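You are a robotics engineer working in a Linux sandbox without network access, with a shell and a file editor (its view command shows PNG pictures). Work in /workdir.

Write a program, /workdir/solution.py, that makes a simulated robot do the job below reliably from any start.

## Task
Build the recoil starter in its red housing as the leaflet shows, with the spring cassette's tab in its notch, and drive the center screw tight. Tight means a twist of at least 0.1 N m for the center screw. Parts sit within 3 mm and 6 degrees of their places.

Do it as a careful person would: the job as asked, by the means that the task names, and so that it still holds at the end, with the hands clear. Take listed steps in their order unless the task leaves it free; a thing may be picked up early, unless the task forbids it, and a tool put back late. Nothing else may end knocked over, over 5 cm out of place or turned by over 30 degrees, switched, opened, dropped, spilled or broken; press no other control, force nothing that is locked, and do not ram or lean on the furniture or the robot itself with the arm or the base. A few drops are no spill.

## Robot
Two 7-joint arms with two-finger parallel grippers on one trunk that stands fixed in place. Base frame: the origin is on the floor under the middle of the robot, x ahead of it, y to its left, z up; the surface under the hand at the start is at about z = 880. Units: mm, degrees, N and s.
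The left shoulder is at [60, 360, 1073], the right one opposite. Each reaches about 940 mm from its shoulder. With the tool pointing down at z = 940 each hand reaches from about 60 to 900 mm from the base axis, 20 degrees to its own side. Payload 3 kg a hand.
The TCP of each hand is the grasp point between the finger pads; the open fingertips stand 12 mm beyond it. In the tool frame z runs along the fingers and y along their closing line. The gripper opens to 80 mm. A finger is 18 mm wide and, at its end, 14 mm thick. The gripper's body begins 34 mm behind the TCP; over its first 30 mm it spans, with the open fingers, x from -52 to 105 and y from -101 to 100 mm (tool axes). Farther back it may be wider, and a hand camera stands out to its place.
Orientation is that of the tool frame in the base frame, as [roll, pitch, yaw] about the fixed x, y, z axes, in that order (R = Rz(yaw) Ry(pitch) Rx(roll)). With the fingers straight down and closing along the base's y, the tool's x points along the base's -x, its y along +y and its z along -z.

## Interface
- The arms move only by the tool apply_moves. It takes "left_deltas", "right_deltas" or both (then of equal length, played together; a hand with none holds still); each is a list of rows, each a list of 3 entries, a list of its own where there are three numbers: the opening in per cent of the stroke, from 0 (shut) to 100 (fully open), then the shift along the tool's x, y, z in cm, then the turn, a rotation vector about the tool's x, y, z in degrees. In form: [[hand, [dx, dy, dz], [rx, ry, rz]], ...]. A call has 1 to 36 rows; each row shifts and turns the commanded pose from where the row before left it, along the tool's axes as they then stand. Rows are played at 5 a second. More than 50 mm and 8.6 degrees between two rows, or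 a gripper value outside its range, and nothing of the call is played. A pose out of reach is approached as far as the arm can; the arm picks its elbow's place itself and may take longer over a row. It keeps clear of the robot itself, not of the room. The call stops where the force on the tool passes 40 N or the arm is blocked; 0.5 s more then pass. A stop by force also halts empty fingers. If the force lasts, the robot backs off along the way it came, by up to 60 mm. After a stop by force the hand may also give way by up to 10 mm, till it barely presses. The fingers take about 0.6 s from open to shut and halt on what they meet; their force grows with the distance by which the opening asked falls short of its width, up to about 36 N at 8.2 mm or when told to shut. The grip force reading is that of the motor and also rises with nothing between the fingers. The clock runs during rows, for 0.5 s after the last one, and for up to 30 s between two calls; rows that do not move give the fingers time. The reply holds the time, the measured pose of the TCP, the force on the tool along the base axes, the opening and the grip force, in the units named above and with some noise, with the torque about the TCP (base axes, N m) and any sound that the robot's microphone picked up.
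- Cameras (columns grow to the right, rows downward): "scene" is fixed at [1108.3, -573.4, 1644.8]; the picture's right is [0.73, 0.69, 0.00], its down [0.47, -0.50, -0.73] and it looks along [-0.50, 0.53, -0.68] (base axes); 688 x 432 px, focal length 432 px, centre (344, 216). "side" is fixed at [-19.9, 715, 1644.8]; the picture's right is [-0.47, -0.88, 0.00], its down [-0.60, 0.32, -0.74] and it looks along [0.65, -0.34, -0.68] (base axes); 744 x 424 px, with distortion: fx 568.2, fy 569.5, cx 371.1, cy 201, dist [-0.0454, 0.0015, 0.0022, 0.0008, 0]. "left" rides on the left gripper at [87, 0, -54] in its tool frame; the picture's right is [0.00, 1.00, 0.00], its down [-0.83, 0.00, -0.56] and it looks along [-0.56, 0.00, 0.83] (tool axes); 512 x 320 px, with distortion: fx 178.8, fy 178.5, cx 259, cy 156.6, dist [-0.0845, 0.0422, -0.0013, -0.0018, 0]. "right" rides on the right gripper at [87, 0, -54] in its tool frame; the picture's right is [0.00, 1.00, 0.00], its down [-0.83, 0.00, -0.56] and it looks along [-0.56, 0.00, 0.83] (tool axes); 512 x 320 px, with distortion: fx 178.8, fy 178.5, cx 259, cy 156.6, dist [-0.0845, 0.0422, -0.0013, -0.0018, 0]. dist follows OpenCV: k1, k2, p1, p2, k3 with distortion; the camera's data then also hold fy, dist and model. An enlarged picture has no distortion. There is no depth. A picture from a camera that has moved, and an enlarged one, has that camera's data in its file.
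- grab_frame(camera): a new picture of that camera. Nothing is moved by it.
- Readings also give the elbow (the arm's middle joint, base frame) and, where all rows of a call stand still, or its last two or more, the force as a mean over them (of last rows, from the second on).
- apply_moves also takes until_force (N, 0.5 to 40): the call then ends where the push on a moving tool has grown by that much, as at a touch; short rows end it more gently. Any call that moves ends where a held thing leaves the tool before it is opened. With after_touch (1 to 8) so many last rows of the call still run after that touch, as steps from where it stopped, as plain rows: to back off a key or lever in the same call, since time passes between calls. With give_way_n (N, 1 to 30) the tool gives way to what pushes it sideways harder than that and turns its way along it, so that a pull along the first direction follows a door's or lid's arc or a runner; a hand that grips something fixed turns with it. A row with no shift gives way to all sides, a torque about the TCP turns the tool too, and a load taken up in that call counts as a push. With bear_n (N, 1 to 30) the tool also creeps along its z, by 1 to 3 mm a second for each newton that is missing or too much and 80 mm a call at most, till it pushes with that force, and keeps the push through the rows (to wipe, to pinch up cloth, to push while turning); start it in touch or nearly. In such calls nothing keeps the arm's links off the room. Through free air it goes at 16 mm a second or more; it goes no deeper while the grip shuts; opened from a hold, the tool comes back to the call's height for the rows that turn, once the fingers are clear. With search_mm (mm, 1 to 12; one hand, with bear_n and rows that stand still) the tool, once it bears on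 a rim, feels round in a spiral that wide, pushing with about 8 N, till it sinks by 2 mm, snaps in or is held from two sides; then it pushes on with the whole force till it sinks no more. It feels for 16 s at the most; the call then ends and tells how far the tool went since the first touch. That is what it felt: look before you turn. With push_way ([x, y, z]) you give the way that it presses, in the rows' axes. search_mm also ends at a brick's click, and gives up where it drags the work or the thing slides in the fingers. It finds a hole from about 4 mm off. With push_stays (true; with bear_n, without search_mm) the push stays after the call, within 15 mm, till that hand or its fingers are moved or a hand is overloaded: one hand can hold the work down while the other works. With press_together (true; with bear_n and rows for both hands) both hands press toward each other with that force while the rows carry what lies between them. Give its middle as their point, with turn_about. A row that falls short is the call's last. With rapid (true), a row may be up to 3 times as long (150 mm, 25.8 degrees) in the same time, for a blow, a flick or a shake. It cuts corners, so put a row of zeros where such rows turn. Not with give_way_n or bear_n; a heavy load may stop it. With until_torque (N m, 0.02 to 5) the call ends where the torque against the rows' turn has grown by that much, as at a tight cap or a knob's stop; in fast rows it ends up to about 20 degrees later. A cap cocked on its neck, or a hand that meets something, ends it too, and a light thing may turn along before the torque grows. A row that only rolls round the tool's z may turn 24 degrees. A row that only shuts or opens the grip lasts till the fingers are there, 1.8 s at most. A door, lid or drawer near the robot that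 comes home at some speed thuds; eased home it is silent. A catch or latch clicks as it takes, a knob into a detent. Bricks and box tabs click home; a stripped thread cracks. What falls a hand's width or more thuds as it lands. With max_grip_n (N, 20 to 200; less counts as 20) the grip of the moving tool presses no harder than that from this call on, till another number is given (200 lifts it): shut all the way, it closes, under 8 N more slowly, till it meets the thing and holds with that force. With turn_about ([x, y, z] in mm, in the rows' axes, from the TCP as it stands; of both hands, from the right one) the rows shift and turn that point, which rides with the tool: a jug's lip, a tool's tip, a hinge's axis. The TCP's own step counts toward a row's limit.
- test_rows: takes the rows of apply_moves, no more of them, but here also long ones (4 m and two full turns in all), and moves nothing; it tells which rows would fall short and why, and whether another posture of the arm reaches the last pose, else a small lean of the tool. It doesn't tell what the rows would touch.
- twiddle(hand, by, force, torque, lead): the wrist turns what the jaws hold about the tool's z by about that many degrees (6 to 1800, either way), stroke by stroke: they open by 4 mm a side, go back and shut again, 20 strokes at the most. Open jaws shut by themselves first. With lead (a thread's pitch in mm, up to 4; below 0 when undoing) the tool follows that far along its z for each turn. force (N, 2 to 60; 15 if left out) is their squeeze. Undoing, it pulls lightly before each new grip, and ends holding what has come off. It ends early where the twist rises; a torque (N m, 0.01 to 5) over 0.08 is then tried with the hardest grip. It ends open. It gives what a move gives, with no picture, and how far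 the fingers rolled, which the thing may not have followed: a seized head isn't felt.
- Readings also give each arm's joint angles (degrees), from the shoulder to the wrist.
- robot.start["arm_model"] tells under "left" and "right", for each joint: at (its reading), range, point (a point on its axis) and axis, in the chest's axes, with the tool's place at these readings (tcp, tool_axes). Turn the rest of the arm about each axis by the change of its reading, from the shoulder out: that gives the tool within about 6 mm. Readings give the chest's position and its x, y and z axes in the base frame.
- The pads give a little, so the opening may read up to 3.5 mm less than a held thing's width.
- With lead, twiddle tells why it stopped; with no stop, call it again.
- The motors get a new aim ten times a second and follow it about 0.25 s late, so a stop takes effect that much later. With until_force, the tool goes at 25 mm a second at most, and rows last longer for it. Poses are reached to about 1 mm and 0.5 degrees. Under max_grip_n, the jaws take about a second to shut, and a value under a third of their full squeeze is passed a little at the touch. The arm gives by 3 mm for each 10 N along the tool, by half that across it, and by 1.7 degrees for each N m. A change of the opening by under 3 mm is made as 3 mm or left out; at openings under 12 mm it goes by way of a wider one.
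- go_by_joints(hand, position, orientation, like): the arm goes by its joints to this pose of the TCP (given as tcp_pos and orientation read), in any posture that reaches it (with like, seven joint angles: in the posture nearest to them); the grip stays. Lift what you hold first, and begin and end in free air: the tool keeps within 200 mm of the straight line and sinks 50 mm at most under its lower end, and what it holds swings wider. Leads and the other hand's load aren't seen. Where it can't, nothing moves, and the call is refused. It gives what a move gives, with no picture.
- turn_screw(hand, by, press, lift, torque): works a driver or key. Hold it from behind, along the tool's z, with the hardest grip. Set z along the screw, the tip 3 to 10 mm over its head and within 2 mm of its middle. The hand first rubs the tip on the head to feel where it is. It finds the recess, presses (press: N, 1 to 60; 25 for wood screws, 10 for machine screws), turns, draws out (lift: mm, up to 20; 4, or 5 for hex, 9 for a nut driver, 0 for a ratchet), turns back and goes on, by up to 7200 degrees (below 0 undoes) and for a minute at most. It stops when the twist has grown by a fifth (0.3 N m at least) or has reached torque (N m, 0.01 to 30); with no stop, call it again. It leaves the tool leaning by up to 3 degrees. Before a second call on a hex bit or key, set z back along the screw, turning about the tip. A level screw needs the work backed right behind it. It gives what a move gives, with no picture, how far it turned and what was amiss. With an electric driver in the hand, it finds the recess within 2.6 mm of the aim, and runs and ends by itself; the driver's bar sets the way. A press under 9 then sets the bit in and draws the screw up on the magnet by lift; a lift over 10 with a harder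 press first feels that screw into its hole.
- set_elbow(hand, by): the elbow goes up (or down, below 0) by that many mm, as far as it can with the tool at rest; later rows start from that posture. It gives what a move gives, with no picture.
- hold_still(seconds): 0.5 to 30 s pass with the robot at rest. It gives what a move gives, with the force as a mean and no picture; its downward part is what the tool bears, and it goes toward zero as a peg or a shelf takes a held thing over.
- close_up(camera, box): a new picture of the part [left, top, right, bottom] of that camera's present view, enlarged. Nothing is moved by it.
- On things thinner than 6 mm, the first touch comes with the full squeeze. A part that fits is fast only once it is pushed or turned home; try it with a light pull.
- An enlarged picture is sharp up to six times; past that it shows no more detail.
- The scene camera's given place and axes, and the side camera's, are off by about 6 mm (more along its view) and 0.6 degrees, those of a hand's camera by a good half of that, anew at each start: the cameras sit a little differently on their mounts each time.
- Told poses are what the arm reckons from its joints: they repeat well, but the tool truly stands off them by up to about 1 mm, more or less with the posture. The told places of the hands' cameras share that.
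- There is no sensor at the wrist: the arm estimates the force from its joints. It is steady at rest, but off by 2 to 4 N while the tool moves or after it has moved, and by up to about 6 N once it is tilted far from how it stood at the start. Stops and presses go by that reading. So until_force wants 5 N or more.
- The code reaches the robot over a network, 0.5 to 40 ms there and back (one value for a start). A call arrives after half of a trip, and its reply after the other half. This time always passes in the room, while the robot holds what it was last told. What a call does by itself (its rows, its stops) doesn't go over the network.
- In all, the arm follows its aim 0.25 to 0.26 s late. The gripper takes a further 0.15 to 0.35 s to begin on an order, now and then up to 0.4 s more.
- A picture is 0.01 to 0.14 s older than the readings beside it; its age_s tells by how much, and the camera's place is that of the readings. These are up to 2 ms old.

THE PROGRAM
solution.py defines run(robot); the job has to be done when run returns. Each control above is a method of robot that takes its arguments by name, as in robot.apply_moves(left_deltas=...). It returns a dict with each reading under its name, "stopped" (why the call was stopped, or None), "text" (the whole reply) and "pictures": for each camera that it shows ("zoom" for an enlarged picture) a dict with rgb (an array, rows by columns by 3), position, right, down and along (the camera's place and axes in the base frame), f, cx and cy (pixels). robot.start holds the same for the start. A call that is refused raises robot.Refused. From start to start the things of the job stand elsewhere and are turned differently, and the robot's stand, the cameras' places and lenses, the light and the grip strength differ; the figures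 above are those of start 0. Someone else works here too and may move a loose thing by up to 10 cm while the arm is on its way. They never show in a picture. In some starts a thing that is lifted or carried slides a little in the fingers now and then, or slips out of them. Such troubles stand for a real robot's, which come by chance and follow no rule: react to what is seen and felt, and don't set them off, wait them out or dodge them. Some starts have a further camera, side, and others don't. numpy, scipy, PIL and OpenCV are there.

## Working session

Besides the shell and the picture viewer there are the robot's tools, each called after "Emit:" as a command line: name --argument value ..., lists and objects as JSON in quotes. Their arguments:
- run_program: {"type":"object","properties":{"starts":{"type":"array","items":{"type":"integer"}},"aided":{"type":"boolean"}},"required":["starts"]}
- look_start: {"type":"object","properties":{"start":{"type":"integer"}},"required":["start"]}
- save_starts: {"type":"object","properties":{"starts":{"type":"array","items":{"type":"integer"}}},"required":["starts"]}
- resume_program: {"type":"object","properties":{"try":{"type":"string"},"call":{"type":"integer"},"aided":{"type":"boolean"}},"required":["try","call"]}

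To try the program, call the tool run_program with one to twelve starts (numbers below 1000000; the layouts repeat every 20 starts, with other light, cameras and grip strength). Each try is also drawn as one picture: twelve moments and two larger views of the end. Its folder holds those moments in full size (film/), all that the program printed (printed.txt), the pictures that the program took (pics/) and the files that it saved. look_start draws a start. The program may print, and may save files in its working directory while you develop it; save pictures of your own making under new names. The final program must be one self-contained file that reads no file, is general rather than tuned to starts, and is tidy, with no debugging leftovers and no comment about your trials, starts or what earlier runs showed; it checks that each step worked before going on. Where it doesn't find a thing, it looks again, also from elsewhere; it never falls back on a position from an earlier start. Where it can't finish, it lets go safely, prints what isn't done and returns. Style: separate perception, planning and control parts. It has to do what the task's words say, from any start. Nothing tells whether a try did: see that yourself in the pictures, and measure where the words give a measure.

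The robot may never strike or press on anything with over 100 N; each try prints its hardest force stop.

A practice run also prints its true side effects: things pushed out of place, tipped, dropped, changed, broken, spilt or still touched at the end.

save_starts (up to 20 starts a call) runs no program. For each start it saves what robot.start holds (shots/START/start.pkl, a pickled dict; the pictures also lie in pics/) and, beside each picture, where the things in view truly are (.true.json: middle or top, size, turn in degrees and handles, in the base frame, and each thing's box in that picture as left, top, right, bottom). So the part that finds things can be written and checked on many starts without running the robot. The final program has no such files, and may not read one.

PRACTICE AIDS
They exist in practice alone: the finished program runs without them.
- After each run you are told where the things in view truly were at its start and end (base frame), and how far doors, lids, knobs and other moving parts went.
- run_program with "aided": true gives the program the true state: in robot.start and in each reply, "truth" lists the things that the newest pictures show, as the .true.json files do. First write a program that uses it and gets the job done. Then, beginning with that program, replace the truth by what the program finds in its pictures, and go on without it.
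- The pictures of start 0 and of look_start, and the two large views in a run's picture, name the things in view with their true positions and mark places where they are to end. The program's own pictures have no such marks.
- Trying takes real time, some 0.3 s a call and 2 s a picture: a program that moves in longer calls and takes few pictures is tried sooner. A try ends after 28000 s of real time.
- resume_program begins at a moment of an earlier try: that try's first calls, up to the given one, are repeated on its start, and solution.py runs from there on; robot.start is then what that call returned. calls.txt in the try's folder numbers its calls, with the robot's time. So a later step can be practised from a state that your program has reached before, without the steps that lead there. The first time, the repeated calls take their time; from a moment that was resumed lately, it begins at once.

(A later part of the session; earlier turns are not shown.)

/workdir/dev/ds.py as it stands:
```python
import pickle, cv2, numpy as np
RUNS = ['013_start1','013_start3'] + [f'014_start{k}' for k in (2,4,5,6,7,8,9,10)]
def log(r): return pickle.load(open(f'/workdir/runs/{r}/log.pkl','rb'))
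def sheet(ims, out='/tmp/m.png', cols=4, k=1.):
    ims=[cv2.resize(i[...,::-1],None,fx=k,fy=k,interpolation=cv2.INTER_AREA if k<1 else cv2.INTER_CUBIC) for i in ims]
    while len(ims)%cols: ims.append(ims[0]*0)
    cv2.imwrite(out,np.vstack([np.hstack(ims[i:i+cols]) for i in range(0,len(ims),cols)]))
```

```bash
cd /workdir; cat -n dev/src/d_plan.py | sed -n 1,330p
```

```text
     1	
     2	
     3	# ---------------------------------------------------------------------------
     4	# Planning: what is where, and which poses the hands take
     5	# ---------------------------------------------------------------------------
     6	
     7	TABLE_HEIGHT = 880.0
     8	LOOKOUT_HEIGHT = 170.0   # of the TCP over the board, for searching
     9	CLEAR_HEIGHT = 80.0      # over the board, an empty hand passes all of the kit
    10	SIDE_ROOM = 280.0        # a looking hand keeps within this to either side of the housing, and so over the board
    11	CROSSING = 150.0         # a hand goes this far into the other one's half at most
    12	SPARE = 8.0              # the open fingers are this much wider than what they take
    13	APPROACH = 28.0          # from this far off a grasp gets its last look
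    14	STAND_OFF = 110.0        # from this far off a hand goes straight to the other one
    15	STROKE = 96.0            # the driver's turn at one go
    16	TIGHT = 0.35             # the twist that the screw is seen to bear in the end
    17	LEANS = [*range(-180, -30, 10), *range(-30, 30, 5), *range(30, 180, 10)]
    18	PAD_SPOTS = lattice((0, -3, 3, -6, 6), (2.5, 4, 5.5, 8))  # off the pad's middle line, and back from its tip
    19	
    20	
    21	@dataclass(eq=False)
    22	class Item:
    23	    """One thing on the bench: its seat on another thing, and where it was last seen."""
    24	    part: Part
    25	    base: object = None
    26	    seat: np.ndarray = None
    27	    thread: float = 0               # how far it is screwed down from that seat
    28	    pose: np.ndarray = None
    29	    seated: bool = False
    30	    doubtful: bool = False          # a look-alike would have shown as well
    31	    buried: bool = False            # it fell in beside the reel
    32	    home: np.ndarray = None         # where it was first taken from
    33	    whereabouts: np.ndarray = None  # where to begin searching when it is not at its pose
    34	    refused: list = field(default_factory=list)  # tool poses from which it could not be taken
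    35	    nudged: list = field(default_factory=list)   # tool poses from which it was nudged
    36	    mirages: list = field(default_factory=list)  # places where it seemed to be, but did not show to the hand that came for it
    37	
    38	    @property
    39	    def untouched(self):
    40	        return self.home is None and not self.refused
    41	
    42	    @property
    43	    def middle(self):
    44	        return point_in(self.pose, self.part.shape.middle)
    45	
    46	    def goal(self, like, exact=False):
    47	        """Its seated pose; of equivalent ones, the one nearest to the given pose.
    48	
    49	        The exact one is where it would be if its base sat just right, too.
    50	        """
    51	        base = self.base
    52	        goal = (base.goal(base.pose) if exact and base.base else base.pose) @ self.seat
    53	        spin = azimuth((inverse(goal) @ levelled(like))[:3, 0])
    54	        period = self.part.period
    55	        return goal @ spun(round(spin / period) * period if period else spin)
    56	
    57	    def forget_if_doubtful(self):
    58	        if self.pose is not None and self.doubtful:
    59	            self.mirages.append(self.middle)
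    60	            self.pose = None
    61	
    62	    def at_home(self):
    63	        away = length(self.middle - point_in(self.home, self.part.shape.middle))
    64	        return away < 20 and angle_between(axis(self.pose), axis(self.home)) < 12
    65	
    66	    def sits(self):
    67	        if self.base is None:
    68	            return True
    69	        goal = self.goal(self.pose)
    70	        away = self.middle - point_in(goal, self.part.shape.middle)
    71	        away[2] -= np.clip(away[2], -self.thread, 0)
    72	        return length(away) < 2 and difference(goal, self.pose)[1] < 4 and self.base.sits()
    73	
    74	
    75	class Bench:
    76	    """The things of the job, in the leaflet's order."""
    77	
    78	    def __init__(self):
    79	        self.housing = Item(HOUSING, seated=True)
    80	        self.cassette = Item(CASSETTE, self.housing, pose(5 * UP))
    81	        self.reel = Item(REEL, self.housing, pose(15 * UP))
    82	        self.collar = Item(COLLAR, self.housing, pose(38 * UP))
    83	        self.pawls = [Item(PAWL, self.reel, spun(spin) @ pose([*-PAWL_HOLE, 22.75])) for spin in (0, 180)]
    84	        self.plate = Item(PLATE, self.housing, pose(48 * UP))
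    85	        self.screw = Item(SCREW, self.plate, pose(3 * UP), thread=6)
    86	        self.driver = Item(DRIVER)
    87	        self.layers = [[self.cassette], [self.reel], [self.collar, *self.pawls], [self.plate], [self.screw]]
    88	        self.steps = sum(self.layers, [])
    89	        self.items = [self.housing, *self.steps, self.driver]
    90	
    91	    @property
    92	    def level(self):
    93	        """The height of the board."""
    94	        return TABLE_HEIGHT if self.housing.pose is None else origin(self.housing.pose)[2]
    95	
    96	    @property
    97	    def table(self):
    98	        return self.level - BOARD_THICKNESS * (self.housing.pose is not None)
    99	
   100	    @property
   101	    def top(self):
   102	        """The height of what is built so far."""
   103	        return max((origin(item.pose)[2] + item.part.shape.hull[:, 2].max() for item in self.items
   104	                    if item.seated and item.pose is not None), default=self.level + CLEAR_HEIGHT)
   105	
   106	    @property
   107	    def ground(self):
   108	        """The shapes and poses of the board and the table, once the housing has shown where they are."""
   109	        return [] if self.housing.pose is None else [(shape, levelled(self.housing.pose)) for shape in (BOARD, RACKS, TABLE)]
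   110	
   111	    @property
   112	    def thread_left(self):
   113	        """The gap between the screw's head and the plate."""
   114	        return max(0.0, origin(self.screw.pose)[2] + HEAD_UNDERSIDE - origin(self.plate.pose)[2] - PLATE_TOP)
   115	
   116	    @property
   117	    def exposed(self):
   118	        """The seated parts that others do not cover."""
   119	        covered = [self.cassette] * self.reel.seated + [self.collar, *self.pawls] * self.plate.seated
   120	        return [item for item in self.steps if item.seated and item not in covered]
   121	
   122	    def above(self, item):
   123	        """The parts that go in over this one, topmost first."""
   124	        index = [item in layer for layer in self.layers].index(True)
   125	        return sum(self.layers[index + 1:], [])[::-1]
   126	
   127	    def may_be_inside(self, item):
   128	        """Whether the item has been handled and is not known to be out of the housing."""
   129	        return item.home is not None and (item.pose is None or length((item.middle - origin(self.housing.pose))[:2]) < WALL.radius)
   130	
   131	    def beside_reel(self, item, frame):
   132	        """Whether the item in this pose lies in the gap round the reel, too deep for the fingers."""
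   133	        if not self.reel.seated or item in self.layers[0] + self.layers[1]:
   134	            return False
   135	        points = placed(inverse(self.housing.pose) @ frame, item.part.shape.hull)
   136	        return (length(points.mean(0)[:2]) < WALL.radius - 4
   137	                and points[:, 2].min() < FLANGE_TOP - 4 and points[:, 2].max() < FLANGE_TOP + 6)
   138	
   139	    def is_twin(self, item, frame):
   140	        """Whether another part of the item's kind is known to be at this pose."""
   141	        middle = point_in(frame, item.part.shape.middle)
   142	        return any(length(point_in(other, shape.middle) - middle) < 8 for shape, other in self.besides(item) if shape is item.part.shape)
   143	
   144	    def share_out_pawls(self):
   145	        """The pawl nearer to the housing goes in first."""
   146	        poses = sorted((pawl.pose for pawl in self.pawls),
   147	                       key=lambda frame: np.inf if frame is None else difference(frame, self.housing.pose)[0])
   148	        for pawl, frame in zip(self.pawls, poses):
   149	            pawl.pose = frame
   150	
   151	    def besides(self, *left_out):
   152	        """The shapes and poses of the known things, but for these."""
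   153	        return [(item.part.shape, item.pose) for item in self.items if item.pose is not None and item not in left_out]
   154	
   155	    def update_assembly(self, item, frame):
   156	        """Takes a new pose of one seated thing; the others shift with it."""
   157	        shift = origin(frame) - origin(item.pose)
   158	        for other in self.items:
   159	            if other.seated:
   160	                other.pose = shifted(other.pose, shift)
   161	        item.pose = frame
   162	
   163	    def move_board(self, change):
   164	        """The board has slid, and all that is on it with it."""
   165	        for item in self.items:
   166	            item.pose, item.home = (None if old is None else change @ old for old in (item.pose, item.home))
   167	            item.mirages = []
   168	
   169	
   170	class Reach:
   171	    """What one arm can reach, from the robot's own model of it."""
   172	
   173	    def __init__(self, start, side):
   174	        model = start['arm_model'][side]
   175	        joints, pointing = np.array(model['point']), np.array(model['tool_axes'])[2]
   176	        wrist = joints[4] - model['tcp']
   177	        self.shoulder = np.array(start['chest position']) + joints[0] @ np.array(start['chest axes'])
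   178	        self.side = np.sign(joints[0][1])
   179	        self.span = length(joints[3] - joints[0]) + length(joints[4] - joints[3])
   180	        self.wrist_back, self.wrist_aside = abs(wrist @ pointing), length(np.cross(wrist, pointing))
   181	        self.sense = np.sign(np.dot(model['axis'][6], pointing))
   182	        self.limits = model['range'][6]
   183	
   184	    def _flange(self, position, pointing):
   185	        """From the shoulder to the back of the hand, and its direction across the hand."""
   186	        arm = position - self.wrist_back * pointing - self.shoulder
   187	        return arm, unit(arm - np.sum(arm * pointing, -1, keepdims=True) * pointing)
   188	
   189	    def margin(self, tools):
   190	        """How much farther the arm could stretch."""
   191	        arm, outward = self._flange(origin(tools), axis(tools))
   192	        return self.span - length(arm - self.wrist_aside * outward)
   193	
   194	    def twist(self, tools):
   195	        """About what the last joint reads."""
   196	        outward = self._flange(origin(tools), axis(tools))[1]
   197	        across = np.einsum('...i,...ij->...j', outward, tools[..., :3, :3]) * [-1, 1, 0]
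   198	        return wrapped(self.sense * azimuth(across), np.mean(self.limits))
   199	
   200	    def can_twist(self, tools):
   201	        twist = self.twist(tools)
   202	        return (twist > self.limits[0] + 2) & (twist < self.limits[1] - 2)
   203	
   204	    def tool(self, position, pointing, twist):
   205	        outward = self._flange(position, pointing)[1]
   206	        x = -heading(self.sense * twist)[:2] @ [outward, np.cross(pointing, outward)]
   207	        frame = pose(position)
   208	        frame[:3, :3] = np.column_stack([x, np.cross(pointing, x), pointing])
   209	        return frame
   210	
   211	    def strain(self, tools, rise=0.0):
   212	        """A cost of holding the tool so and of rising from there; infinite out of reach."""
   213	        margin = np.minimum(self.margin(tools), self.margin(shifted(tools, rise * UP)))
   214	        cost = (np.maximum(14 - margin, 0) / 8) ** 2 + (self.twist(tools) / 130) ** 2
   215	        own_side = origin(tools)[..., 1] * self.side > -CROSSING
   216	        return np.where((margin > 2) & own_side & self.can_twist(tools), cost, np.inf)
   217	
   218	    def within(self, tool, margin=3):
   219	        """The tool pose, drawn toward the shoulder until it is in reach."""
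   220	        while self.margin(tool) < margin:
   221	            tool = shifted(tool, unit(self.shoulder - origin(tool)) * [2, 2, 0])
   222	        return tool
   223	
   224	    def viewpoint(self, point, height, aside, turn):
   225	        """A tool pose at this height from which the camera sees the point clear of the fingers."""
   226	        yaw = azimuth(point - self.shoulder) + turn
   227	        position = np.array([*point[:2], height]) + heading(yaw + 90) * aside
   228	        return self.within(pointing_down(position, yaw - aside / 3))
   229	
   230	    def route(self, start, end, floor, load):
   231	        """Poses from start to end on which the hand and its load stay above the floor and the wrist unwinds."""
   232	        points = np.vstack([finger_points(FULL_OPENING), PALM_POINTS, load])
   233	        twists = self.twist(start), self.twist(end)
   234	        count = int(max(difference(start, end)[0] / 60, abs(twists[1] - twists[0]) / 24, angle_between(axis(start), axis(end)) / 12)) + 1
   235	        route = []
   236	        for share in np.linspace(0, 1, count + 1):
   237	            position, pointing, twist = ((1 - share) * a + share * b for a, b in
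   238	                                         ((origin(start), origin(end)), (axis(start), axis(end)), twists))
   239	            tool = self.tool(position, unit(pointing), twist)
   240	            tool = shifted(tool, max(0, floor - placed(tool, points)[:, 2].min()) * UP)
   241	            route.append(self.within(tool, 20 if 0 < share < 1 else 3))
   242	        return route + [end]
   243	
   244	
   245	def clearance(tools, points, things, floor=-np.inf):
   246	    """For each tool pose, the least gap of its points."""
   247	    batches = (tools[first:first + 200] for first in range(0, len(tools), 200))
   248	    return np.concatenate([[], *(gaps(placed(batch, points), things, floor).min(1) for batch in batches)])
   249	
   250	
   251	def way_out(tools):
   252	    """The steepest way up that leads along the pads."""
   253	    closing = tools[..., :3, 1]
   254	    return unit(UP - closing[..., 2:] * closing)
   255	
   256	
   257	def crowding(first, second, widths):
   258	    """For pairs of grasps on one part, a cost of the hands being so near each other; infinite if they touch."""
   259	    costs = 0
   260	    for relative, (own, other) in ((inverse(first) @ second, widths), (inverse(second) @ first, widths[::-1])):
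   261	        hand = [(PALM, np.eye(4)), (finger_shape(own), FINGER_AXES)]
   262	        fingers = clearance(relative, np.vstack([finger_points(other), finger_points(other + SPARE)]), hand)
   263	        palm = clearance(relative, PALM_POINTS, hand)
   264	        costs += np.where((fingers > 1) & (palm > 6), (np.maximum(4 - fingers, 0) / 1.4) ** 2, np.inf)
   265	    return costs
   266	
   267	
   268	class Grasps:
   269	    """Grasps of one width on a part: a table of tool poses in the part's frame, and what each costs.
   270	
   271	    If they go all round, each row is the one before it, turned on about the part's axis.
   272	    """
   273	
   274	    def __init__(self, part, width, tools, costs, all_round=False):
   275	        self.width, self.tools, self.costs, self.all_round = width, tools, costs, all_round
   276	        self.fingers, self.palm = (clearance(tools.reshape(-1, 4, 4), points, [(part.shape, np.eye(4))]).reshape(tools.shape[:2])
   277	                                   for points in (finger_points(width + 6), PALM_POINTS))
   278	
   279	    def costs_at(self, frame, things, floor, spare, steepest, wanted):
   280	        """A cost for each wanted grasp with the part in this pose; infinite where the hand has no room."""
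   281	        tools = frame @ self.tools
   282	        tilts = angle_between(axis(tools), -UP)
   283	        fingers, palm = np.where(wanted & (tilts <= steepest), self.fingers, 0), self.palm.copy()
   284	        for room, points, height in ((fingers, finger_points(self.width + spare), 0), (palm, PALM_POINTS, 0),
   285	                                     (fingers, finger_points(self.width), 0), (fingers, finger_points(self.width + spare), 12)):
   286	            can = (fingers > 0.2) & (palm > 4)
   287	            room[can] = np.minimum(room[can], clearance(shifted(tools[can], height * way_out(tools[can])), points, things, floor))
   288	        overhang = (tools[..., 0, :3] @ PALM_POINTS.T).max(-1)
   289	        cramped = (np.maximum(3 - fingers, 0) / 1.4) ** 2 + ((10 - palm) / 4) ** 2 + (np.maximum(overhang - 60, 0) / 50) ** 2
   290	        return np.where((fingers > 0.2) & (palm > 4), self.costs + (tilts / 12) ** 2 + cramped, np.inf)
   291	
   292	
   293	@cache
   294	def jaw_grasps(part, jaw):
   295	    """All grasps by one jaw of a part."""
   296	    closings = heading(np.arange(0, 360, 15)) if jaw.direction is None else np.outer((1, -1), jaw.direction)
   297	    pointing = X if abs(closings[0, 2]) > 0.9 else -UP
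   298	    square = pose(np.tile(jaw.point, (len(closings), 1)))
   299	    square[:, :3, :3] = np.stack(np.broadcast_arrays(np.cross(closings, pointing), closings, pointing), -1)
   300	    lean, offset, depth = np.array([(lean, *spot) for lean in LEANS if abs(lean) <= jaw.lean for spot in PAD_SPOTS]).T
   301	    tools = square[:, None] @ pose(turn=np.outer(lean, Y)) @ pose(np.outer(offset, X) + np.outer(depth - FINGERTIP, UP))
   302	    costs = jaw.cost + ((8 - depth) / 3.5) ** 2 + (offset / 3.5) ** 2
   303	    return Grasps(part, jaw.width, tools, costs, jaw.direction is None)
   304	
   305	
   306	def firm_grasps(part):
   307	    return [jaw_grasps(part, jaw) for jaw in part.jaws]
   308	
   309	
   310	def makeshift_grasps(part, frame):
   311	    """Pinches from above on whatever of the part comes between the pads, good enough to move it aside."""
   312	    leans = pose(turn=[lean for lean in lattice(*[range(-45, 46, 15)] * 2, (0,)) if length(lean) < 48])
   313	    turns = inverse(frame) @ (leans[:, None] @ pointing_down(0 * UP, np.arange(0, 360, 15))).reshape(-1, 4, 4)
   314	    turns = moved_to(turns, part.shape.middle)
   315	    body = placed(inverse(turns), part.shape.hull)
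   316	    x, y, z = np.moveaxis(body, -1, 0).copy()
   317	    found = []
   318	    for offset, depth in lattice(np.linspace(-1, 1, 11) * (part.shape.radius + 2), (3.5, 5.5, 8, 12, 18, 24)):
   319	        aside = np.abs(x - offset)
   320	        tip = np.min(z, 1, where=aside < 8.7, initial=1e3) + depth
   321	        rim, ends, spots, slips = np.maximum(aside - 8.7, z - tip[:, None]), [], [], []
   322	        for across in (y, -y):
   323	            ends.append(np.max(across, 1, where=rim < 0, initial=-1e3))
   324	            slips.append(ends[-1] - np.max(across, 1, where=rim < -1.5, initial=-2e3))
   325	            touching = (rim < 0) & (across > ends[-1][:, None] - 0.8)
   326	            spots.append(np.einsum('ij,ijk->ik', touching, body) / (touching.sum(1)[:, None] + 1e-9))
   327	        tools = turns @ pose(np.column_stack([offset + 0 * tip, (ends[0] - ends[1]) / 2, tip - FINGERTIP]))
   328	        costs = (12 + (angle_between(spots[0] - spots[1], Y) / 10) ** 2 + 10 * np.max(slips, 0) ** 2
   329	                 + (offset / 15) ** 2 + 12 / depth)
   330	        found.append((tools, costs, np.ceil((ends[0] + ends[1]) / 3) * 3))
```

```bash
cd /workdir; cat -n dev/src/d_plan.py | sed -n 330,602p
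```

```text
   330	        found.append((tools, costs, np.ceil((ends[0] + ends[1]) / 3) * 3))
   331	    tools, costs, widths = map(np.concatenate, zip(*found))
   332	    good = (costs < 60) & (widths > 3) & (widths <= FULL_OPENING - SPARE)
   333	    return [Grasps(part, width, tools[None, good & (widths == width)], costs[good & (widths == width)])
   334	            for width in np.unique(widths[good])]
   335	
   336	
   337	@dataclass
   338	class Choice:
   339	    """What some grasps cost one arm, with the part in one pose; a round part may be spun for them."""
   340	    side: str
   341	    grasps: Grasps
   342	    costs: np.ndarray
   343	    spins: np.ndarray
   344	
   345	    @property
   346	    def possible(self):
   347	        return np.isfinite(self.costs)
   348	
   349	
   350	@dataclass
   351	class Transfer:
   352	    """How a part gets from where it is to a goal: by which arm, held how, and let go in which pose."""
   353	    side: str
   354	    grasp: np.ndarray
   355	    width: float
   356	    goal: np.ndarray
   357	    cost: float
   358	    onward: object = None  # how the other hand goes on with it from that goal
   359	    shrink: float = 4      # by how much the fingers may shut farther than the width
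   360	    press: float = 0       # of a nudge: how far the fingers go on down after a touch
   361	
   362	
   363	def cheapest(options):
   364	    return min((option for option in options if np.isfinite(option.cost)), key=lambda option: option.cost, default=None)
   365	
   366	
   367	class Planner:
   368	    def __init__(self, start, bench):
   369	        self.bench = bench
   370	        self.reach = {side: Reach(start, side) for side in ('left', 'right')}
   371	
   372	    def nearer_arm(self, point):
   373	        return min(self.reach, key=lambda side: length(point - self.reach[side].shoulder))
   374	
   375	    def beyond(self, point, room):
   376	        """By how much the point lies farther to the left, or below 0 to the right, than this from the housing."""
   377	        aside = point[1] - (0 if self.bench.housing.pose is None else origin(self.bench.housing.pose)[1])
   378	        return aside - np.clip(aside, -room, room)
   379	
   380	    def in_reach(self, point):
   381	        return (point[0] > 300 and abs(self.beyond(point, SIDE_ROOM)) < 170
   382	                and any(reach.margin(pointing_down(point)) > -40 for reach in self.reach.values()))
   383	
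   384	    @property
   385	    def straight_ahead(self):
   386	        return np.mean([reach.shoulder + 0.9 * reach.span * X for reach in self.reach.values()], 0)
   387	
   388	    @property
   389	    def open_spot(self):
   390	        """A place on the table, before the board, where both hands have room."""
   391	        return np.array([origin(self.bench.housing.pose)[0] - 225, self.straight_ahead[1], self.bench.table])
   392	
   393	    def free_spot(self, item):
   394	        """The place by the open spot where no other thing lies."""
   395	        spots, room = self.open_spot + np.outer((0, 1, -1, 2, -2), 80 * Y), 60
   396	        for other in self.bench.items:
   397	            if other is not item and other.pose is not None:
   398	                room = np.minimum(room, length(spots - other.middle) - other.part.shape.radius)
   399	        return spots[np.argmax(room)]
   400	
   401	    def parking(self, side):
   402	        reach = self.reach[side]
   403	        return pointing_down([reach.shoulder[0] + 470, reach.shoulder[1] - reach.side * 50, self.bench.level + 200])
   404	
   405	    def retreat(self, side):
   406	        """A place farther back and higher up than the parking place."""
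   407	        return shifted(self.parking(side), [-120, self.reach[side].side * 30, 130])
   408	
   409	    def waiting(self, side, tool, load):
   410	        """Where a loaded hand in this pose goes out of the way: low over the bare table."""
   411	        reach = self.reach[side]
   412	        place = np.array([reach.shoulder[0] + 420, reach.side * 240, origin(tool)[2]])
   413	        tool = reach.tool(place, axis(tool), reach.twist(tool))
   414	        return shifted(tool, (self.bench.level + 15 - placed(tool, np.vstack([load, PALM_POINTS]))[:, 2].min()) * UP)
   415	
   416	    def intrudes(self, side, tool):
   417	        """Whether a hand in this pose is far into the other one's half."""
   418	        return bool(np.min(placed(tool, PALM_POINTS)[:, 1] * self.reach[side].side) < -200)
   419	
   420	    def lookouts(self, centre):
   421	        """Places over which to search, from the centre outward, as far as an arm gets."""
   422	        spots = np.array([*centre[:2], self.bench.level]) + lattice((0, -150, -300), (0, -190, 190, -380, 380, -570, 570), (0,))
   423	        spots = [spot for spot in spots if spot[0] > 350 and abs(self.beyond(spot, SIDE_ROOM)) < 130]
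   424	        return sorted(spots, key=lambda spot: length((spot - centre)[:2]))
   425	
   426	    def viewpoint(self, side, point, height, aside):
   427	        """A tool pose for a view of the point, turned round it as far as it takes to see past the housing's wall."""
   428	        reach, housing = self.reach[side], self.bench.housing.pose
   429	        tools = [reach.viewpoint(point, self.bench.level + height, aside, turn) for turn in (0, 40, -40, 80, -80, 120, -120, 160, -160)]
   430	        for tool in tools if housing is not None else ():
   431	            local = inverse(housing) @ tool
   432	            hidden = WALL.hides(placed(inverse(housing), point + 4 * heading(np.arange(0, 360, 90))), point_in(local, CAMERA_PLACE))
   433	            if hidden.sum() < 2 and (tool is tools[0] or reach.can_twist(tool) and placed(local, PALM_POINTS)[:, 0].max() < 130):
   434	                return tool
   435	        return tools[0]
   436	
   437	    def obstacles(self, item):
   438	        return self.bench.besides(item) + [(shape, levelled(self.bench.housing.pose)) for shape in (BOARD, RACKS, KEEP_OUT)]
   439	
   440	    def floor_under(self, item, frame):
   441	        return min(self.bench.level, lowest(item.part.at_rest(frame), frame))
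   442	
   443	    def choices(self, item, grasps, frame, spare, steepest, rise, wanted=True):
   444	        """For each arm that can, what it costs to hold the item by these grasps in this pose and to rise from there."""
   445	        strains = {side: reach.strain(frame @ grasps.tools, rise) for side, reach in self.reach.items()}
   446	        wanted = wanted & np.isfinite(list(strains.values())).any(0)
   447	        costs = grasps.costs_at(frame, self.obstacles(item), self.floor_under(item, frame), spare, steepest, wanted)
   448	        choices = [Choice(side, grasps, costs + strain, np.zeros(costs.shape)) for side, strain in strains.items()]
   449	        return [choice for choice in choices if choice.possible.any()]
   450	
   451	    def takings(self, item, kinds, frame):
   452	        """The choices for taking the item from this pose; what has failed before costs more."""
   453	        rise = max(APPROACH, item.seated * (item.part.entry + 10))
   454	        choices = [choice for grasps in kinds for choice in self.choices(item, grasps, frame, SPARE, 48, rise)]
   455	        for choice, tool in itertools.product(choices, item.refused):
   456	            distance, angle = difference(tool, (frame @ choice.grasps.tools).reshape(-1, 4, 4))
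   457	            choice.costs += 6 * np.exp(-(distance / 4) ** 2 - (angle / 25) ** 2).reshape(choice.costs.shape)
   458	        return choices
   459	
   460	    def leavings(self, item, goal, steepest):
   461	        """The choices for leaving the item at the goal."""
   462	        rise = max(self.bench.top + 8 - lowest(item.part.shape, goal), 15)
   463	        choices = [choice for grasps in firm_grasps(item.part) for choice in self.choices(item, grasps, goal, 5, steepest, rise)]
   464	        for choice in choices:
   465	            if item.part.period == 0 and choice.grasps.all_round:
   466	                costs = choice.costs
   467	                choice.spins = (costs.argmin(0) - np.arange(len(costs))[:, None]) * 360 / len(costs)
   468	                choice.costs = np.broadcast_to(costs.min(0), costs.shape)
   469	        return choices
   470	
   471	    @staticmethod
   472	    def transfer(takings, leavings, goal):
   473	        """The best way for one hand to bring an item to the goal, if there is one."""
   474	        options = []
   475	        for taking, leaving in itertools.product(takings, leavings):
   476	            if (taking.side, taking.grasps) == (leaving.side, leaving.grasps):
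   477	                costs, grasps = taking.costs + leaving.costs, taking.grasps
   478	                best = np.unravel_index(costs.argmin(), costs.shape)
   479	                options.append(Transfer(taking.side, grasps.tools[best], grasps.width, goal @ spun(leaving.spins[best]), costs[best]))
   480	        return cheapest(options)
   481	
   482	    def meeting(self, grasps):
   483	        """The best pose for a part that both hands hold by these grasps, over the open spot, and its cost."""
   484	        across = swing(axis(grasps['right']) - axis(grasps['left']), Y)
   485	        frames = pose(self.open_spot * [1, 1, 0], np.outer(np.arange(0, 360, 10), Y)) @ pose(turn=across)
   486	        depths = np.min([placed(frames @ grasp, PALM_POINTS)[..., 2].min(1) for grasp in grasps.values()], 0)
   487	        frames = shifted(frames, np.outer(self.bench.level + 30 - np.minimum(depths, -30), UP))
   488	        costs = -depths / 50
   489	        for side, grasp in grasps.items():
   490	            reach, tools = self.reach[side], frames @ grasp
   491	            costs += reach.strain(tools) + (angle_between(axis(tools), -UP) / 40) ** 2
   492	            costs += ((reach.twist(tools) - np.mean(reach.limits)) / 110) ** 6
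   493	        return frames[costs.argmin()], costs.min()
   494	
   495	    def relay(self, takings, leavings, goal):
   496	        """The best way for one hand to take an item and pass it to the other, if there is one."""
   497	        options = []
   498	        for first, second in itertools.product(takings, leavings):
   499	            if first.side == second.side:
   500	                continue
   501	            gives, takes = first.grasps.tools[first.possible], second.grasps.tools[second.possible]
   502	            costs = first.costs[first.possible][:, None] + second.costs[second.possible]
   503	            costs[axis(gives) @ axis(takes).T > -0.25] = np.inf
   504	            i, k = np.divmod(np.argsort(costs, axis=None)[:min(4000, np.isfinite(costs).sum())], len(takes))
   505	            costs = costs[i, k] + crowding(gives[i], takes[k], (first.grasps.width, second.grasps.width))
   506	            for best in np.argsort(costs)[:min(40, np.isfinite(costs).sum())]:
   507	                give, take, spin = gives[i[best]], takes[k[best]], second.spins[second.possible][k[best]]
   508	                frame, cost = self.meeting({first.side: give, second.side: take})
   509	                options.append(Transfer(first.side, give, first.grasps.width, frame, cost + costs[best],
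   510	                                        Transfer(second.side, take, second.grasps.width, goal @ spun(spin), 0)))
   511	        return cheapest(options)
   512	
   513	    def delivery(self, item):
   514	        """How the item gets to its seat: by one hand if that is easy, else from hand to hand."""
   515	        goal = item.goal(item.pose)
   516	        choices = self.takings(item, firm_grasps(item.part), item.pose), self.leavings(item, goal, 30)
   517	        direct = self.transfer(*choices, goal)
   518	        return direct if direct and direct.cost < 35 else self.relay(*choices, goal) or direct
   519	
   520	    def homing(self, item):
   521	        """The best way for one hand to lay the item back where it came from, if there is one."""
   522	        takings = self.takings(item, firm_grasps(item.part), item.pose)
   523	        return self.transfer(takings, self.leavings(item, item.home, 48), item.home)
   524	
   525	    def removal(self, item):
   526	        """The best way to lay the item on the open spot so that it comes to rest there, if there is one."""
   527	        part, spot, options = item.part, self.free_spot(item), []
   528	        takings = self.takings(item, firm_grasps(part) + makeshift_grasps(part, item.pose), item.pose)
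   529	        limit = min((taking.costs.min() for taking in takings), default=0) + 25
   530	        turns = [(0 * UP, 60)]
   531	        for (rank, rest), tilt in itertools.product(enumerate(part.bare_rests), (0, 15, 30)):
   532	            turn = swing(item.pose[:3, :3] @ rest, UP)
   533	            turns.append((turn - unit(turn) * min(tilt, length(turn)), 5 * rank + tilt / 3))
   534	        for (turn, drawback), yaw in itertools.product(turns, range(30, 360, 60)):
   535	            frame = spun(yaw) @ pose(turn=turn) @ item.pose
   536	            goal = shifted(frame, spot - [*point_in(frame, part.shape.middle)[:2], lowest(part.shape, frame)])
   537	            if part is DRIVER and self.driving(goal) is None:
   538	                drawback += 50
   539	            for taking in (taking for taking in takings if taking.costs.min() < limit):
   540	                option = self.transfer([taking], self.choices(item, taking.grasps, goal, 5, 48, 50, taking.costs < limit), goal)
   541	                if option:
   542	                    options.append(replace(option, cost=option.cost + drawback, shrink=option.width - 2.5))
   543	        return cheapest(options)
   544	
   545	    @staticmethod
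   546	    def nudge_starts(item, bearing):
   547	        """Where shut fingers stand to push the item this way, or to drag it by its top: tool pose, press and cost."""
   548	        body, way, tips = placed(item.pose, item.part.shape.hull), heading(bearing), finger_points(0)
   549	        crest = body[body[:, 2] > body[:, 2].max() - 1.5].mean(0)
   550	        for yaw in bearing + np.arange(0, 360, 90):
   551	            for aside, height in itertools.product((0, -5, 5, -10, 10), (1.5, 6)):
   552	                tool = pointing_down([*item.middle[:2], body[:, 2].min() + FINGERTIP + height] + aside * heading(bearing + 90), yaw)
   553	                behind = (body @ way).min() - (placed(tool, tips[tips[:, 2] > 0]) @ way).max() - 2
   554	                yield shifted(tool, behind * way), -1, (aside / 3) ** 2 + 2 * height
   555	            for ahead, lean in itertools.product((1, 5, 9), (0, 10, 16)):
   556	                yield pointing_down(crest + ahead * way - 4 * UP, yaw, lean) @ pose(-FINGERTIP * UP), 1.5, 15 + ahead + lean / 2
   557	
   558	    def nudge(self, item):
   559	        """The best straight stroke with shut fingers that brings the item into the open, if there is one."""
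   560	        things, pitfalls = self.obstacles(item), [(REEL_GAP, self.bench.housing.pose)] * self.bench.reel.seated
   561	        body, hand = placed(item.pose, item.part.shape.hull[::5]), np.vstack([finger_points(0), PALM_POINTS])
   562	        surroundings = item.middle + np.vstack([heading(np.arange(0, 360, 20)) * radius for radius in range(12, 48, 5)])
   563	        runs, options = np.arange(0, 81, 4), []
   564	        for bearing in range(0, 360, 15):
   565	            shifts = pose(np.outer(runs, heading(bearing)))
   566	            blocked = np.mean(gaps(placed(shifts, body), things + pitfalls) < -1, 1)
   567	            cramped = np.mean(gaps(placed(shifts, surroundings), things) < 0, 1)
   568	            drawback = (400 * np.maximum.accumulate(blocked) + 100 * (blocked + cramped) + runs / 60
   569	                        + length(item.middle + origin(shifts) - self.open_spot) / 15)
   570	            for tool, press, cost in self.nudge_starts(item, bearing):
   571	                clear = clearance(shifts @ tool, hand, things, self.bench.table) > 0.8
   572	                cost += sum(10 * np.exp(-(difference(tool, tried)[0] / 6) ** 2) for tried in item.nudged)
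   573	                for side, reach in self.reach.items() if clear[0] else ():
   574	                    costs = np.maximum.accumulate(np.where(clear, reach.strain(shifts @ tool, 20), np.inf))
   575	                    costs += np.maximum(20 - reach.margin(shifts @ pointing_down(item.middle)), 0) / 4
   576	                    costs = np.where(runs > 10, costs + drawback + cost, np.inf)
   577	                    options.append(Transfer(side, inverse(item.pose) @ tool, 0, shifts[costs.argmin()] @ item.pose, costs.min(), press=press))
   578	        return cheapest(options)
   579	
   580	    def over_screw(self, side):
   581	        """The upright tool pose whose fingertips go round the screw's head."""
   582	        head = point_in(self.bench.screw.pose, (HEAD_UNDERSIDE + 1.3) * UP)
   583	        return pointing_down(head + FINGERTIP * UP, azimuth(head - self.reach[side].shoulder))
   584	
   585	    def driving(self, frame):
   586	        """The best way to take the driver from this pose and stand it on the screw, at the start of a stroke."""
   587	        head, options = point_in(self.bench.screw.pose, HEAD_TOP * UP), []
   588	        for taking in self.takings(self.bench.driver, [jaw_grasps(DRIVER, DRIVING_JAW)], frame):
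   589	            reach, costs = self.reach[taking.side], taking.costs
   590	            grasp = taking.grasps.tools[np.unravel_index(costs.argmin(), costs.shape)]
   591	            yaw = azimuth(head - reach.shoulder) - 15 * reach.side + STROKE / 2
   592	            goal = pose(head) @ spun(yaw - azimuth(axis(grasp)))
   593	            strain = reach.strain(goal @ spun([0, -STROKE]) @ grasp, 20).sum()
   594	            options.append(Transfer(taking.side, grasp, DRIVING_JAW.width, goal, costs.min() + strain))
   595	        return cheapest(options)
   596	
   597	    def side_views(self, side, point):
   598	        """Two tool poses from which a hand sees a point that the other hand stands over."""
   599	        reach = self.reach[side]
   600	        bearings = azimuth(reach.shoulder - point) - reach.side * np.array([15, 52])
   601	        return [reach.within(pointing_down(point + heading(bearing) * away + 80 * UP, bearing + 180, 12))
   602	                for bearing, away in zip(bearings, (160, 190))]
```

```bash
cd /workdir; cat dev/ev.sh; . dev/ev.sh; ev 051_start121 895 965 | cut -c1-260
```

```text
ev () 
{ 
    awk -F'[[ ]' -v a=$2 -v b=$3 '$2>=a && $2<=b' runs/$1/events.txt | sed -E 's/stopped in row ([0-9]+) \((left|right) hand\): the force on the tool changed.*/touch row \1/; s/ +/ /g' | cut -c1-170
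}
[895 2001s] #163 track pawl* close_on sup 0.98 [762.3, -174.0, 901.8, -0.3, -0.0, -0.1] d [ 0.8 -2.4 -0. -0.4 -0. -0. ] 0.1s
[901 2007s] settled [0.3 0. 0.2] [0.1 0. 0. ]
[904 2012s] grip 29.2 18.0
[905 2013s] TAKEN pawl right [ 29. 44. -20. 77. 15. 62. 107.] tilt 0.0
[910 2024s] DROPPED pawl [([825.0, 10.0, 902.0], 27.0, 180), ([772.0, -220.0, 902.0], -90.0, 0)]
[910 2024s] PRINT Trying again: (dropped on purpose).
[912 2026s] ! apply_moves ['right hand out of reach, approached as far as the arm can: row 2 (row 2: joint 4 at its end (1 is at the shoulder); short by 11.0 ']
[913 2027s] ! apply_moves ['right hand out of reach, approached as far as the arm can: row 1 (row 1: joint 4 at its end (1 is at the shoulder); short by 7.0 m']
[916 2030s] ! apply_moves ['right hand out of reach, approached as far as the arm can: row 2 (row 2: joint 4 at its end (1 is at the shoulder); short by 24.0 ']
[917 2030s] ! apply_moves ['right hand out of reach, approached as far as the arm can: row 1 (row 1: joint 4 at its end (1 is at the shoulder); short by 7.0 m']
[918 2031s] ! apply_moves ['right hand out of reach, approached as far as the arm can: row 1 (row 1: joint 4 at its end (1 is at the shoulder); short by 25.0 ']
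[919 2032s] ! apply_moves ['right hand out of reach, approached as far as the arm can: row 1 (row 1: joint 4 at its end (1 is at the shoulder); short by 7.0 m']
[920 2032s] ! apply_moves ['right hand out of reach, approached as far as the arm can: row 1 (row 1: joint 4 at its end (1 is at the shoulder); short by 21.0 ']
[921 2033s] ! apply_moves ['right hand out of reach, approached as far as the arm can: row 1 (row 1: joint 4 at its end (1 is at the shoulder); short by 7.0 m']
[922 2035s] PRINT Trying again: the right hand was stopped on its way.
[925 2037s] ! apply_moves ['right hand out of reach, approached as far as the arm can: row 2 (row 2: joint 4 at its end (1 is at the shoulder); short by 21.0 ']
[926 2038s] ! apply_moves ['right hand out of reach, approached as far as the arm can: row 1 (row 1: joint 4 at its end (1 is at the shoulder); short by 7.0 m']
[927 2038s] ! apply_moves ['right hand out of reach, approached as far as the arm can: row 1 (row 1: joint 4 at its end (1 is at the shoulder); short by 24.0 ']
[928 2039s] ! apply_moves ['right hand out of reach, approached as far as the arm can: row 1 (row 1: joint 4 at its end (1 is at the shoulder); short by 7.0 m']
[929 2040s] ! apply_moves ['right hand out of reach, approached as far as the arm can: row 1 (row 1: joint 4 at its end (1 is at the shoulder); short by 21.0 ']
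[930 2040s] ! apply_moves ['right hand out of reach, approached as far as the arm can: row 1 (row 1: joint 4 at its end (1 is at the shoulder); short by 7.0 m']
[931 2042s] PRINT Trying again: the right hand was stopped on its way.
[934 2045s] ! apply_moves ['right hand out of reach, approached as far as the arm can: row 2 (row 2: joint 4 at its end (1 is at the shoulder); short by 21.0 ']
[935 2045s] ! apply_moves ['right hand out of reach, approached as far as the arm can: row 1 (row 1: joint 4 at its end (1 is at the shoulder); short by 7.0 m']
[936 2046s] ! apply_moves ['right hand out of reach, approached as far as the arm can: row 1 (row 1: joint 4 at its end (1 is at the shoulder); short by 24.0 ']
[937 2047s] ! apply_moves ['right hand out of reach, approached as far as the arm can: row 1 (row 1: joint 4 at its end (1 is at the shoulder); short by 7.0 m']
[940 2049s] ! apply_moves ['right hand out of reach, approached as far as the arm can: row 2 (row 2: joint 4 at its end (1 is at the shoulder); short by 19.0 ']
[941 2050s] ! apply_moves ['right hand out of reach, approached as far as the arm can: row 1 (row 1: joint 4 at its end (1 is at the shoulder); short by 7.0 m']
[942 2050s] ! apply_moves ['right hand out of reach, approached as far as the arm can: row 1 (row 1: joint 4 at its end (1 is at the shoulder); short by 12.0 ']
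[943 2051s] ! apply_moves ['right hand out of reach, approached as far as the arm can: row 1 (row 1: joint 4 at its end (1 is at the shoulder); short by 7.0 m']
[944 2052s] ! apply_moves ['right hand out of reach, approached as far as the arm can: row 1 (row 1: joint 4 at its end (1 is at the shoulder); short by 10.0 ']
[945 2053s] ! apply_moves ['right hand out of reach, approached as far as the arm can: row 1 (row 1: joint 4 at its end (1 is at the shoulder); short by 7.0 m']
[946 2055s] PRINT Trying again: the right hand was stopped on its way.
[949 2057s] ! apply_moves ['right hand out of reach, approached as far as the arm can: row 2 (row 2: joint 4 at its end (1 is at the shoulder); short by 23.0 ']
[950 2058s] ! apply_moves ['right hand out of reach, approached as far as the arm can: row 1 (row 1: joint 4 at its end (1 is at the shoulder); short by 7.0 m']
[951 2058s] ! apply_moves ['right hand out of reach, approached as far as the arm can: row 1 (row 1: joint 4 at its end (1 is at the shoulder); short by 24.0 ']
[952 2059s] ! apply_moves ['right hand out of reach, approached as far as the arm can: row 1 (row 1: joint 4 at its end (1 is at the shoulder); short by 7.0 m']
[953 2060s] ! apply_moves ['right hand out of reach, approached as far as the arm can: row 1 (row 1: joint 4 at its end (1 is at the shoulder); short by 26.0 ']
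[954 2060s] ! apply_moves ['right hand out of reach, approached as far as the arm can: row 1 (row 1: joint 4 at its end (1 is at the shoulder); short by 21.0 ']
[955 2061s] ! apply_moves ['right hand out of reach, approached as far as the arm can: row 1 (row 1: joint 4 at its end (1 is at the shoulder); short by 7.0 m']
[956 2062s] ! apply_moves ['right hand out of reach, approached as far as the arm can: row 1 (row 1: joint 4 at its end (1 is at the shoulder); short by 26.0 ']
[957 2064s] PRINT Trying again: the right hand was stopped on its way.
[958 2065s] ! apply_moves ['right hand out of reach, approached as far as the arm can: row 1 (row 1: joint 4 at its end (1 is at the shoulder); short by 16.0 ']
[965 2077s] #164 track rim follow_board sup 0.91 [767.7, -19.7, 889.1, -0.1, -0.1, -0.2] d [-0.2 0.5 0.1 0. 0. -0.7] 0.2s
```

```bash
cd /workdir; sed -n 1,200p dev/lib.py | head -80; cat dev/hooks.py | head -120
```

```text
import sys, os, pickle, glob
os.chdir('/workdir'); sys.path.insert(0,'/workdir/dev')
for _f in sorted(glob.glob('dev/src/[a-z]_*.py')): exec(compile(open(_f).read(),_f,'exec'))
from ds import RUNS, log, sheet
np.set_printoptions(suppress=True, linewidth=190, precision=2)
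_a=np.degrees(np.arcsin(.5628)); _r=np.radians(_a)
MOUNT=np.eye(4); MOUNT[:3,3]=[86.6,0,-53.6]; MOUNT[:3,:3]=np.array([[0,1,0],[-np.cos(_r),0,-np.sin(_r)],[-np.sin(_r),0,np.cos(_r)]]).T
def draw(view, items, others=(), k=1., gain=1.):
    im=cv2.resize(np.clip(view.rgb*gain,0,255).astype(np.uint8),None,fx=k,fy=k,interpolation=cv2.INTER_CUBIC)
    for shape,frame in items:
        p,_=visible_contours(shape,frame,view,others)
        for u in view.pixels(placed(frame,p)): cv2.circle(im,tuple(int(a) for a in np.clip((u*k-.5)*16,-1e5,1e5)),14,(0,255,0),-1,cv2.LINE_AA,4)
    return im
def vec(T): return np.r_[origin(T),turn_of(T)]
def calib(L,h):
    E=[e for e in L if e['tag']=='finger' and e['hand']==h]
    S=[(finger_shape(e['last'][h+'_opening']),View(e['pic'],MOUNT)) for e in E]
    g=np.arange(-10,10.1,1); F=pose(np.array(list(itertools.product(g,g,g))))@FINGER_AXES
    sc=sum(likeness(s,F,v,1,None,2) for s,v in S)/3; T=F[sc.argmax()]
    f=fit(S,T,[5,5,5,.35,.35,.35],pivot=point_in(inverse(T),origin(MOUNT)),reaches=(1,.6,.4,.3,.3))
    mount=FINGER_AXES@inverse(f.pose)@MOUNT
    s,v=S[2]; p=np.array([[sg*(9+11.8),z,8.74] for sg in(-1,1) for z in range(-3,8)])
    white=np.median(v.lookup(cv2.GaussianBlur(v.rgb,(0,0),2),v.pixels(placed(f.pose,p))),0)+8
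    return mount,white
def tool_of(e): return camera_pose(e['pic'])@inverse(MOUNT)
def mkview(e,cal):
    h=e['hand']; T=tool_of(e); v=View(e['pic'],T@cal[h][0],cal[h][1],[(finger_shape(e['last'][h+'_opening']),T@FINGER_AXES)]); v.tool=T; v.e=e; return v
def rect(v,c,z,half,n=600,gain=1):
    g=np.linspace(-half,half,n); Yy,Xx=np.meshgrid(g,g)
    uv=v.pixels(np.stack([c[0]-Xx,c[1]-Yy,0*Xx+z],-1)).astype(np.float32)-.5
    return np.clip(cv2.remap(v.rgb,uv,None,cv2.INTER_CUBIC)*gain,0,255).astype(np.uint8)
SHAPES={p.name+k:s for p in (HOUSING,CASSETTE,REEL,COLLAR,PAWL,PLATE,SCREW,DRIVER) for s,k in ((p.shape,''),(p.standing,'*')) if s}
SHAPES['rim']=RIM
PARTS={p.name:p for p in (HOUSING,CASSETTE,REEL,COLLAR,PAWL,PLATE,SCREW,DRIVER)}
class Run:
    def __init__(s,name):
        s.name=name; d=pickle.load(open(f'runs/{name}/log.pkl','rb')); s.views,s.fits=d['views'],d['fits']
    def view(s,i):
        e=s.views[i]; v=View(dict(rgb=cv2.imdecode(e['jpg'],1),f=e['f'],cx=e['centre'][0],cy=e['centre'][1]),e['camera'],e['white'],[(finger_shape(e['opening']),e['tool']@FINGER_AXES)]); v.e=e; v.index=i; return v
    def args(s,k):
        f=s.fits[k]; return (PARTS if f['kind']=='identify' else SHAPES)[f['name']],[s.view(i) for i in f['views']],f['frame'],[(SHAPES[n],T) for n,T in f['others'] if n]
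    def show(s,k,T=None,gain=1.3):
        f=s.fits[k]; what,V,_,O=s.args(k); T=f['pose'] if T is None else T
        return [draw(v,[(what.at_rest(T) if isinstance(what,Part) else what,T)],O,gain=gain) for v in V]
def truth(e,name): return [(t['centre'],t['yaw'],t['tilt']) for t in e['truth'] or [] if name in t['name']]


# ---- dev hooks ----
import pickle, time, traceback
np.set_printoptions(suppress=True, linewidth=190, precision=1)
LOG = []; EVENTS = []; _STATE = {'t': 0, 'n': 0}
def _v(T): return None if T is None else np.r_[origin(T), turn_of(T)].round(1).tolist()
def note(*a):
    line = f"[{_STATE['n']} {_STATE['t']:.0f}s] " + ' '.join(str(x) for x in a); EVENTS.append(line)
def _wrap(owner, name, after):
    old = getattr(owner, name) if isinstance(owner, type) else owner[name]
    def new(*a, **k):
        t0 = time.process_time()
        r = old(*a, **k); after(r, time.process_time() - t0, *a, **k); return r
    if isinstance(owner, type): setattr(owner, name, new)
    else: owner[name] = new
def _call(r, dt, body, control, **k):
    _STATE['t'] = r.get('time_s', _STATE['t']); _STATE['n'] += 1
    extra = [l[:130] for l in r['text'].split('\n') if not l.startswith(('stops so far', 'left_', 'right_', 'chest', 'time_s', 'left joints', 'right joints'))]
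    if extra and control != 'close_up': note('   !', control, extra)
    if control == 'close_up': _STATE['truth'] = [t for t in r.get('truth', []) if 'size' in t]
_wrap(Body, 'call', _call)
def _view(v, dt, arm, point, radius):
    import sys
    f = sys._getframe(2); tags = []
    while f and len(tags) < 8:
        if f.f_code.co_name not in ('new', '<listcomp>', 'views'): tags.append(f.f_code.co_name)
        f = f.f_back
    v.index = len(LOG)
    LOG.append(dict(jpg=cv2.imencode('.png', v.rgb.astype(np.uint8))[1], f=v.focal, centre=v.centre, camera=v.camera, white=v.white, tool=v.blinds[0][1] @ inverse(FINGER_AXES), opening=arm.opening,
                    side=arm.side, tags=tags, truth=_STATE.get('truth'), n=_STATE['n'], point=point, held=arm.hold and (arm.hold.item.part.name, arm.hold.frame)))
_wrap(Arm, 'view', _view)
_NAMES = {id(s): p.name + k for p in (HOUSING, CASSETTE, REEL, COLLAR, PAWL, PLATE, SCREW, DRIVER) for s, k in ((p.shape, ''), (p.standing, '*')) if s}
_NAMES[id(RIM)] = 'rim'
FITS = []
def _fitnote(kind):
    def after(r, dt, what, *a, **k):
        import sys
        if kind == 'identify': a = a[1:]
        views, frame, others, *a = a
        if kind != 'identify' and sys._getframe(2).f_code.co_name in ('track', 'identify', 'respun', 'likeliest'): return
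        name = what.name if isinstance(what, Part) else _NAMES[id(what)]
        FITS.append(dict(kind=kind, name=name, views=[v.index for v in views], frame=frame, others=[(_NAMES.get(id(s)), f) for s, f in others], args=() if kind == 'identify' else a, pose=r.pose, support=r.support, caller=sys._getframe(2).f_code.co_name))
        note(f'  #{len(FITS) - 1}', kind, name, sys._getframe(2).f_code.co_name, f'sup {r.support:.2f}', _v(r.pose), 'd', np.r_[origin(r.pose) - origin(frame), turn_of(r.pose @ inverse(frame))], f'{dt:.1f}s')
    return after
for _k in ('identify', 'track', 'refine'): _wrap(globals(), _k, _fitnote(_k))
_wrap(globals(), 'guess', lambda r, dt, part, tidy, view, *a: note('  guess', part.name, getattr(view, 'index', 'scene'), [(origin(f).round().tolist(), round(float(tilt_of(f))), round(float(s), 2)) for f, s in r[:3]], f'{dt:.1f}s'))
_wrap(globals(), 'calibrate', lambda r, dt, *a: note('calibrate', f'sup {r[2]:.2f}', r[1], _v(inverse(a[2]) @ r[0]), f'{dt:.1f}s'))
_wrap(Arm, 'settle', lambda r, dt, arm, tool, point=FINGERTIP * UP: note('    settled', point_in(arm.pose, point) - point_in(tool, point), turn_of(arm.pose @ inverse(tool))))
_wrap(Arm, 'grip', lambda r, dt, arm, gap, **k: gap == 0 and note("    grip", arm.opening, arm.reading("finger_force")))
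_wrap(Arm, 'play', lambda r, dt, arm, rows, *a, **k: 'bear_n' in k and note('    torque', arm.torque, 'yaw', azimuth(axis(arm.pose)).round(), 'tip', origin(arm.pose @ arm.hold.frame)))
_wrap(Builder, 'stroke', lambda r, dt, b, arm: note('STROKE', r, arm.torque, origin(arm.pose @ arm.hold.frame)))
_wrap(Builder, 'insert', lambda r, dt, b, arm, goal: note('INSERTED', arm.hold.item.part.name, origin(arm.pose @ arm.hold.frame) - origin(arm.hold.item.goal(arm.pose @ arm.hold.frame)), arm.reading('force')))
_wrap(Item, 'sits', lambda r, dt, item: item.base and note('SITS', item.part.name, r, _v(inverse(item.goal(item.pose)) @ item.pose)))
_print = print
def print(*a): note('PRINT', *a); _print(f"[{_STATE['n']} {_STATE['t']:.0f}s]", *a)
_run = run
def run(robot):
    try: _run(robot)
    except Exception: note(traceback.format_exc()); _print(traceback.format_exc()[-900:])
    finally:
        pickle.dump(dict(views=LOG, fits=FITS), open('log.pkl', 'wb')); open('events.txt', 'w').write('\n'.join(EVENTS) + '\n')
def _tr(pl, item, r):
    if r is None: return None
    s = (r.side, r.width, _v(r.grasp), 'cost', round(float(r.cost), 1), 'goal', _v(r.goal), 'twist', pl.reach[r.side].twist(r.goal @ r.grasp).round())
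    return s + (('ONWARD', _tr(pl, item, r.onward)) if r.onward else ())
for _k in ('delivery', 'homing', 'nudge', 'removal'): _wrap(Planner, _k, lambda r, dt, pl, item, *a, _k=_k: note(_k.upper(), item.part.name, _tr(pl, item, r), f'{dt:.1f}s'))
_wrap(Builder, 'pass_on', lambda r, dt, *a: note('PASSED', r.side, r.opening))
_wrap(Builder, 'take', lambda r, dt, b, item, plan: note('TAKEN', item.part.name, r.side, np.round(r.reading('joint angles')), 'tilt', tilt_of(r.hold.source).round()))
_print0 = print
def print(*a):
    if 'on purpose' in str(a): note('PRINT', *a)
    else: _print0(*a)
_wrap(Builder, 'fetch', lambda r, dt, b, item, planning: item.part is DRIVER and note('FETCHED', _tr(b.planner, item, r[1])))
```

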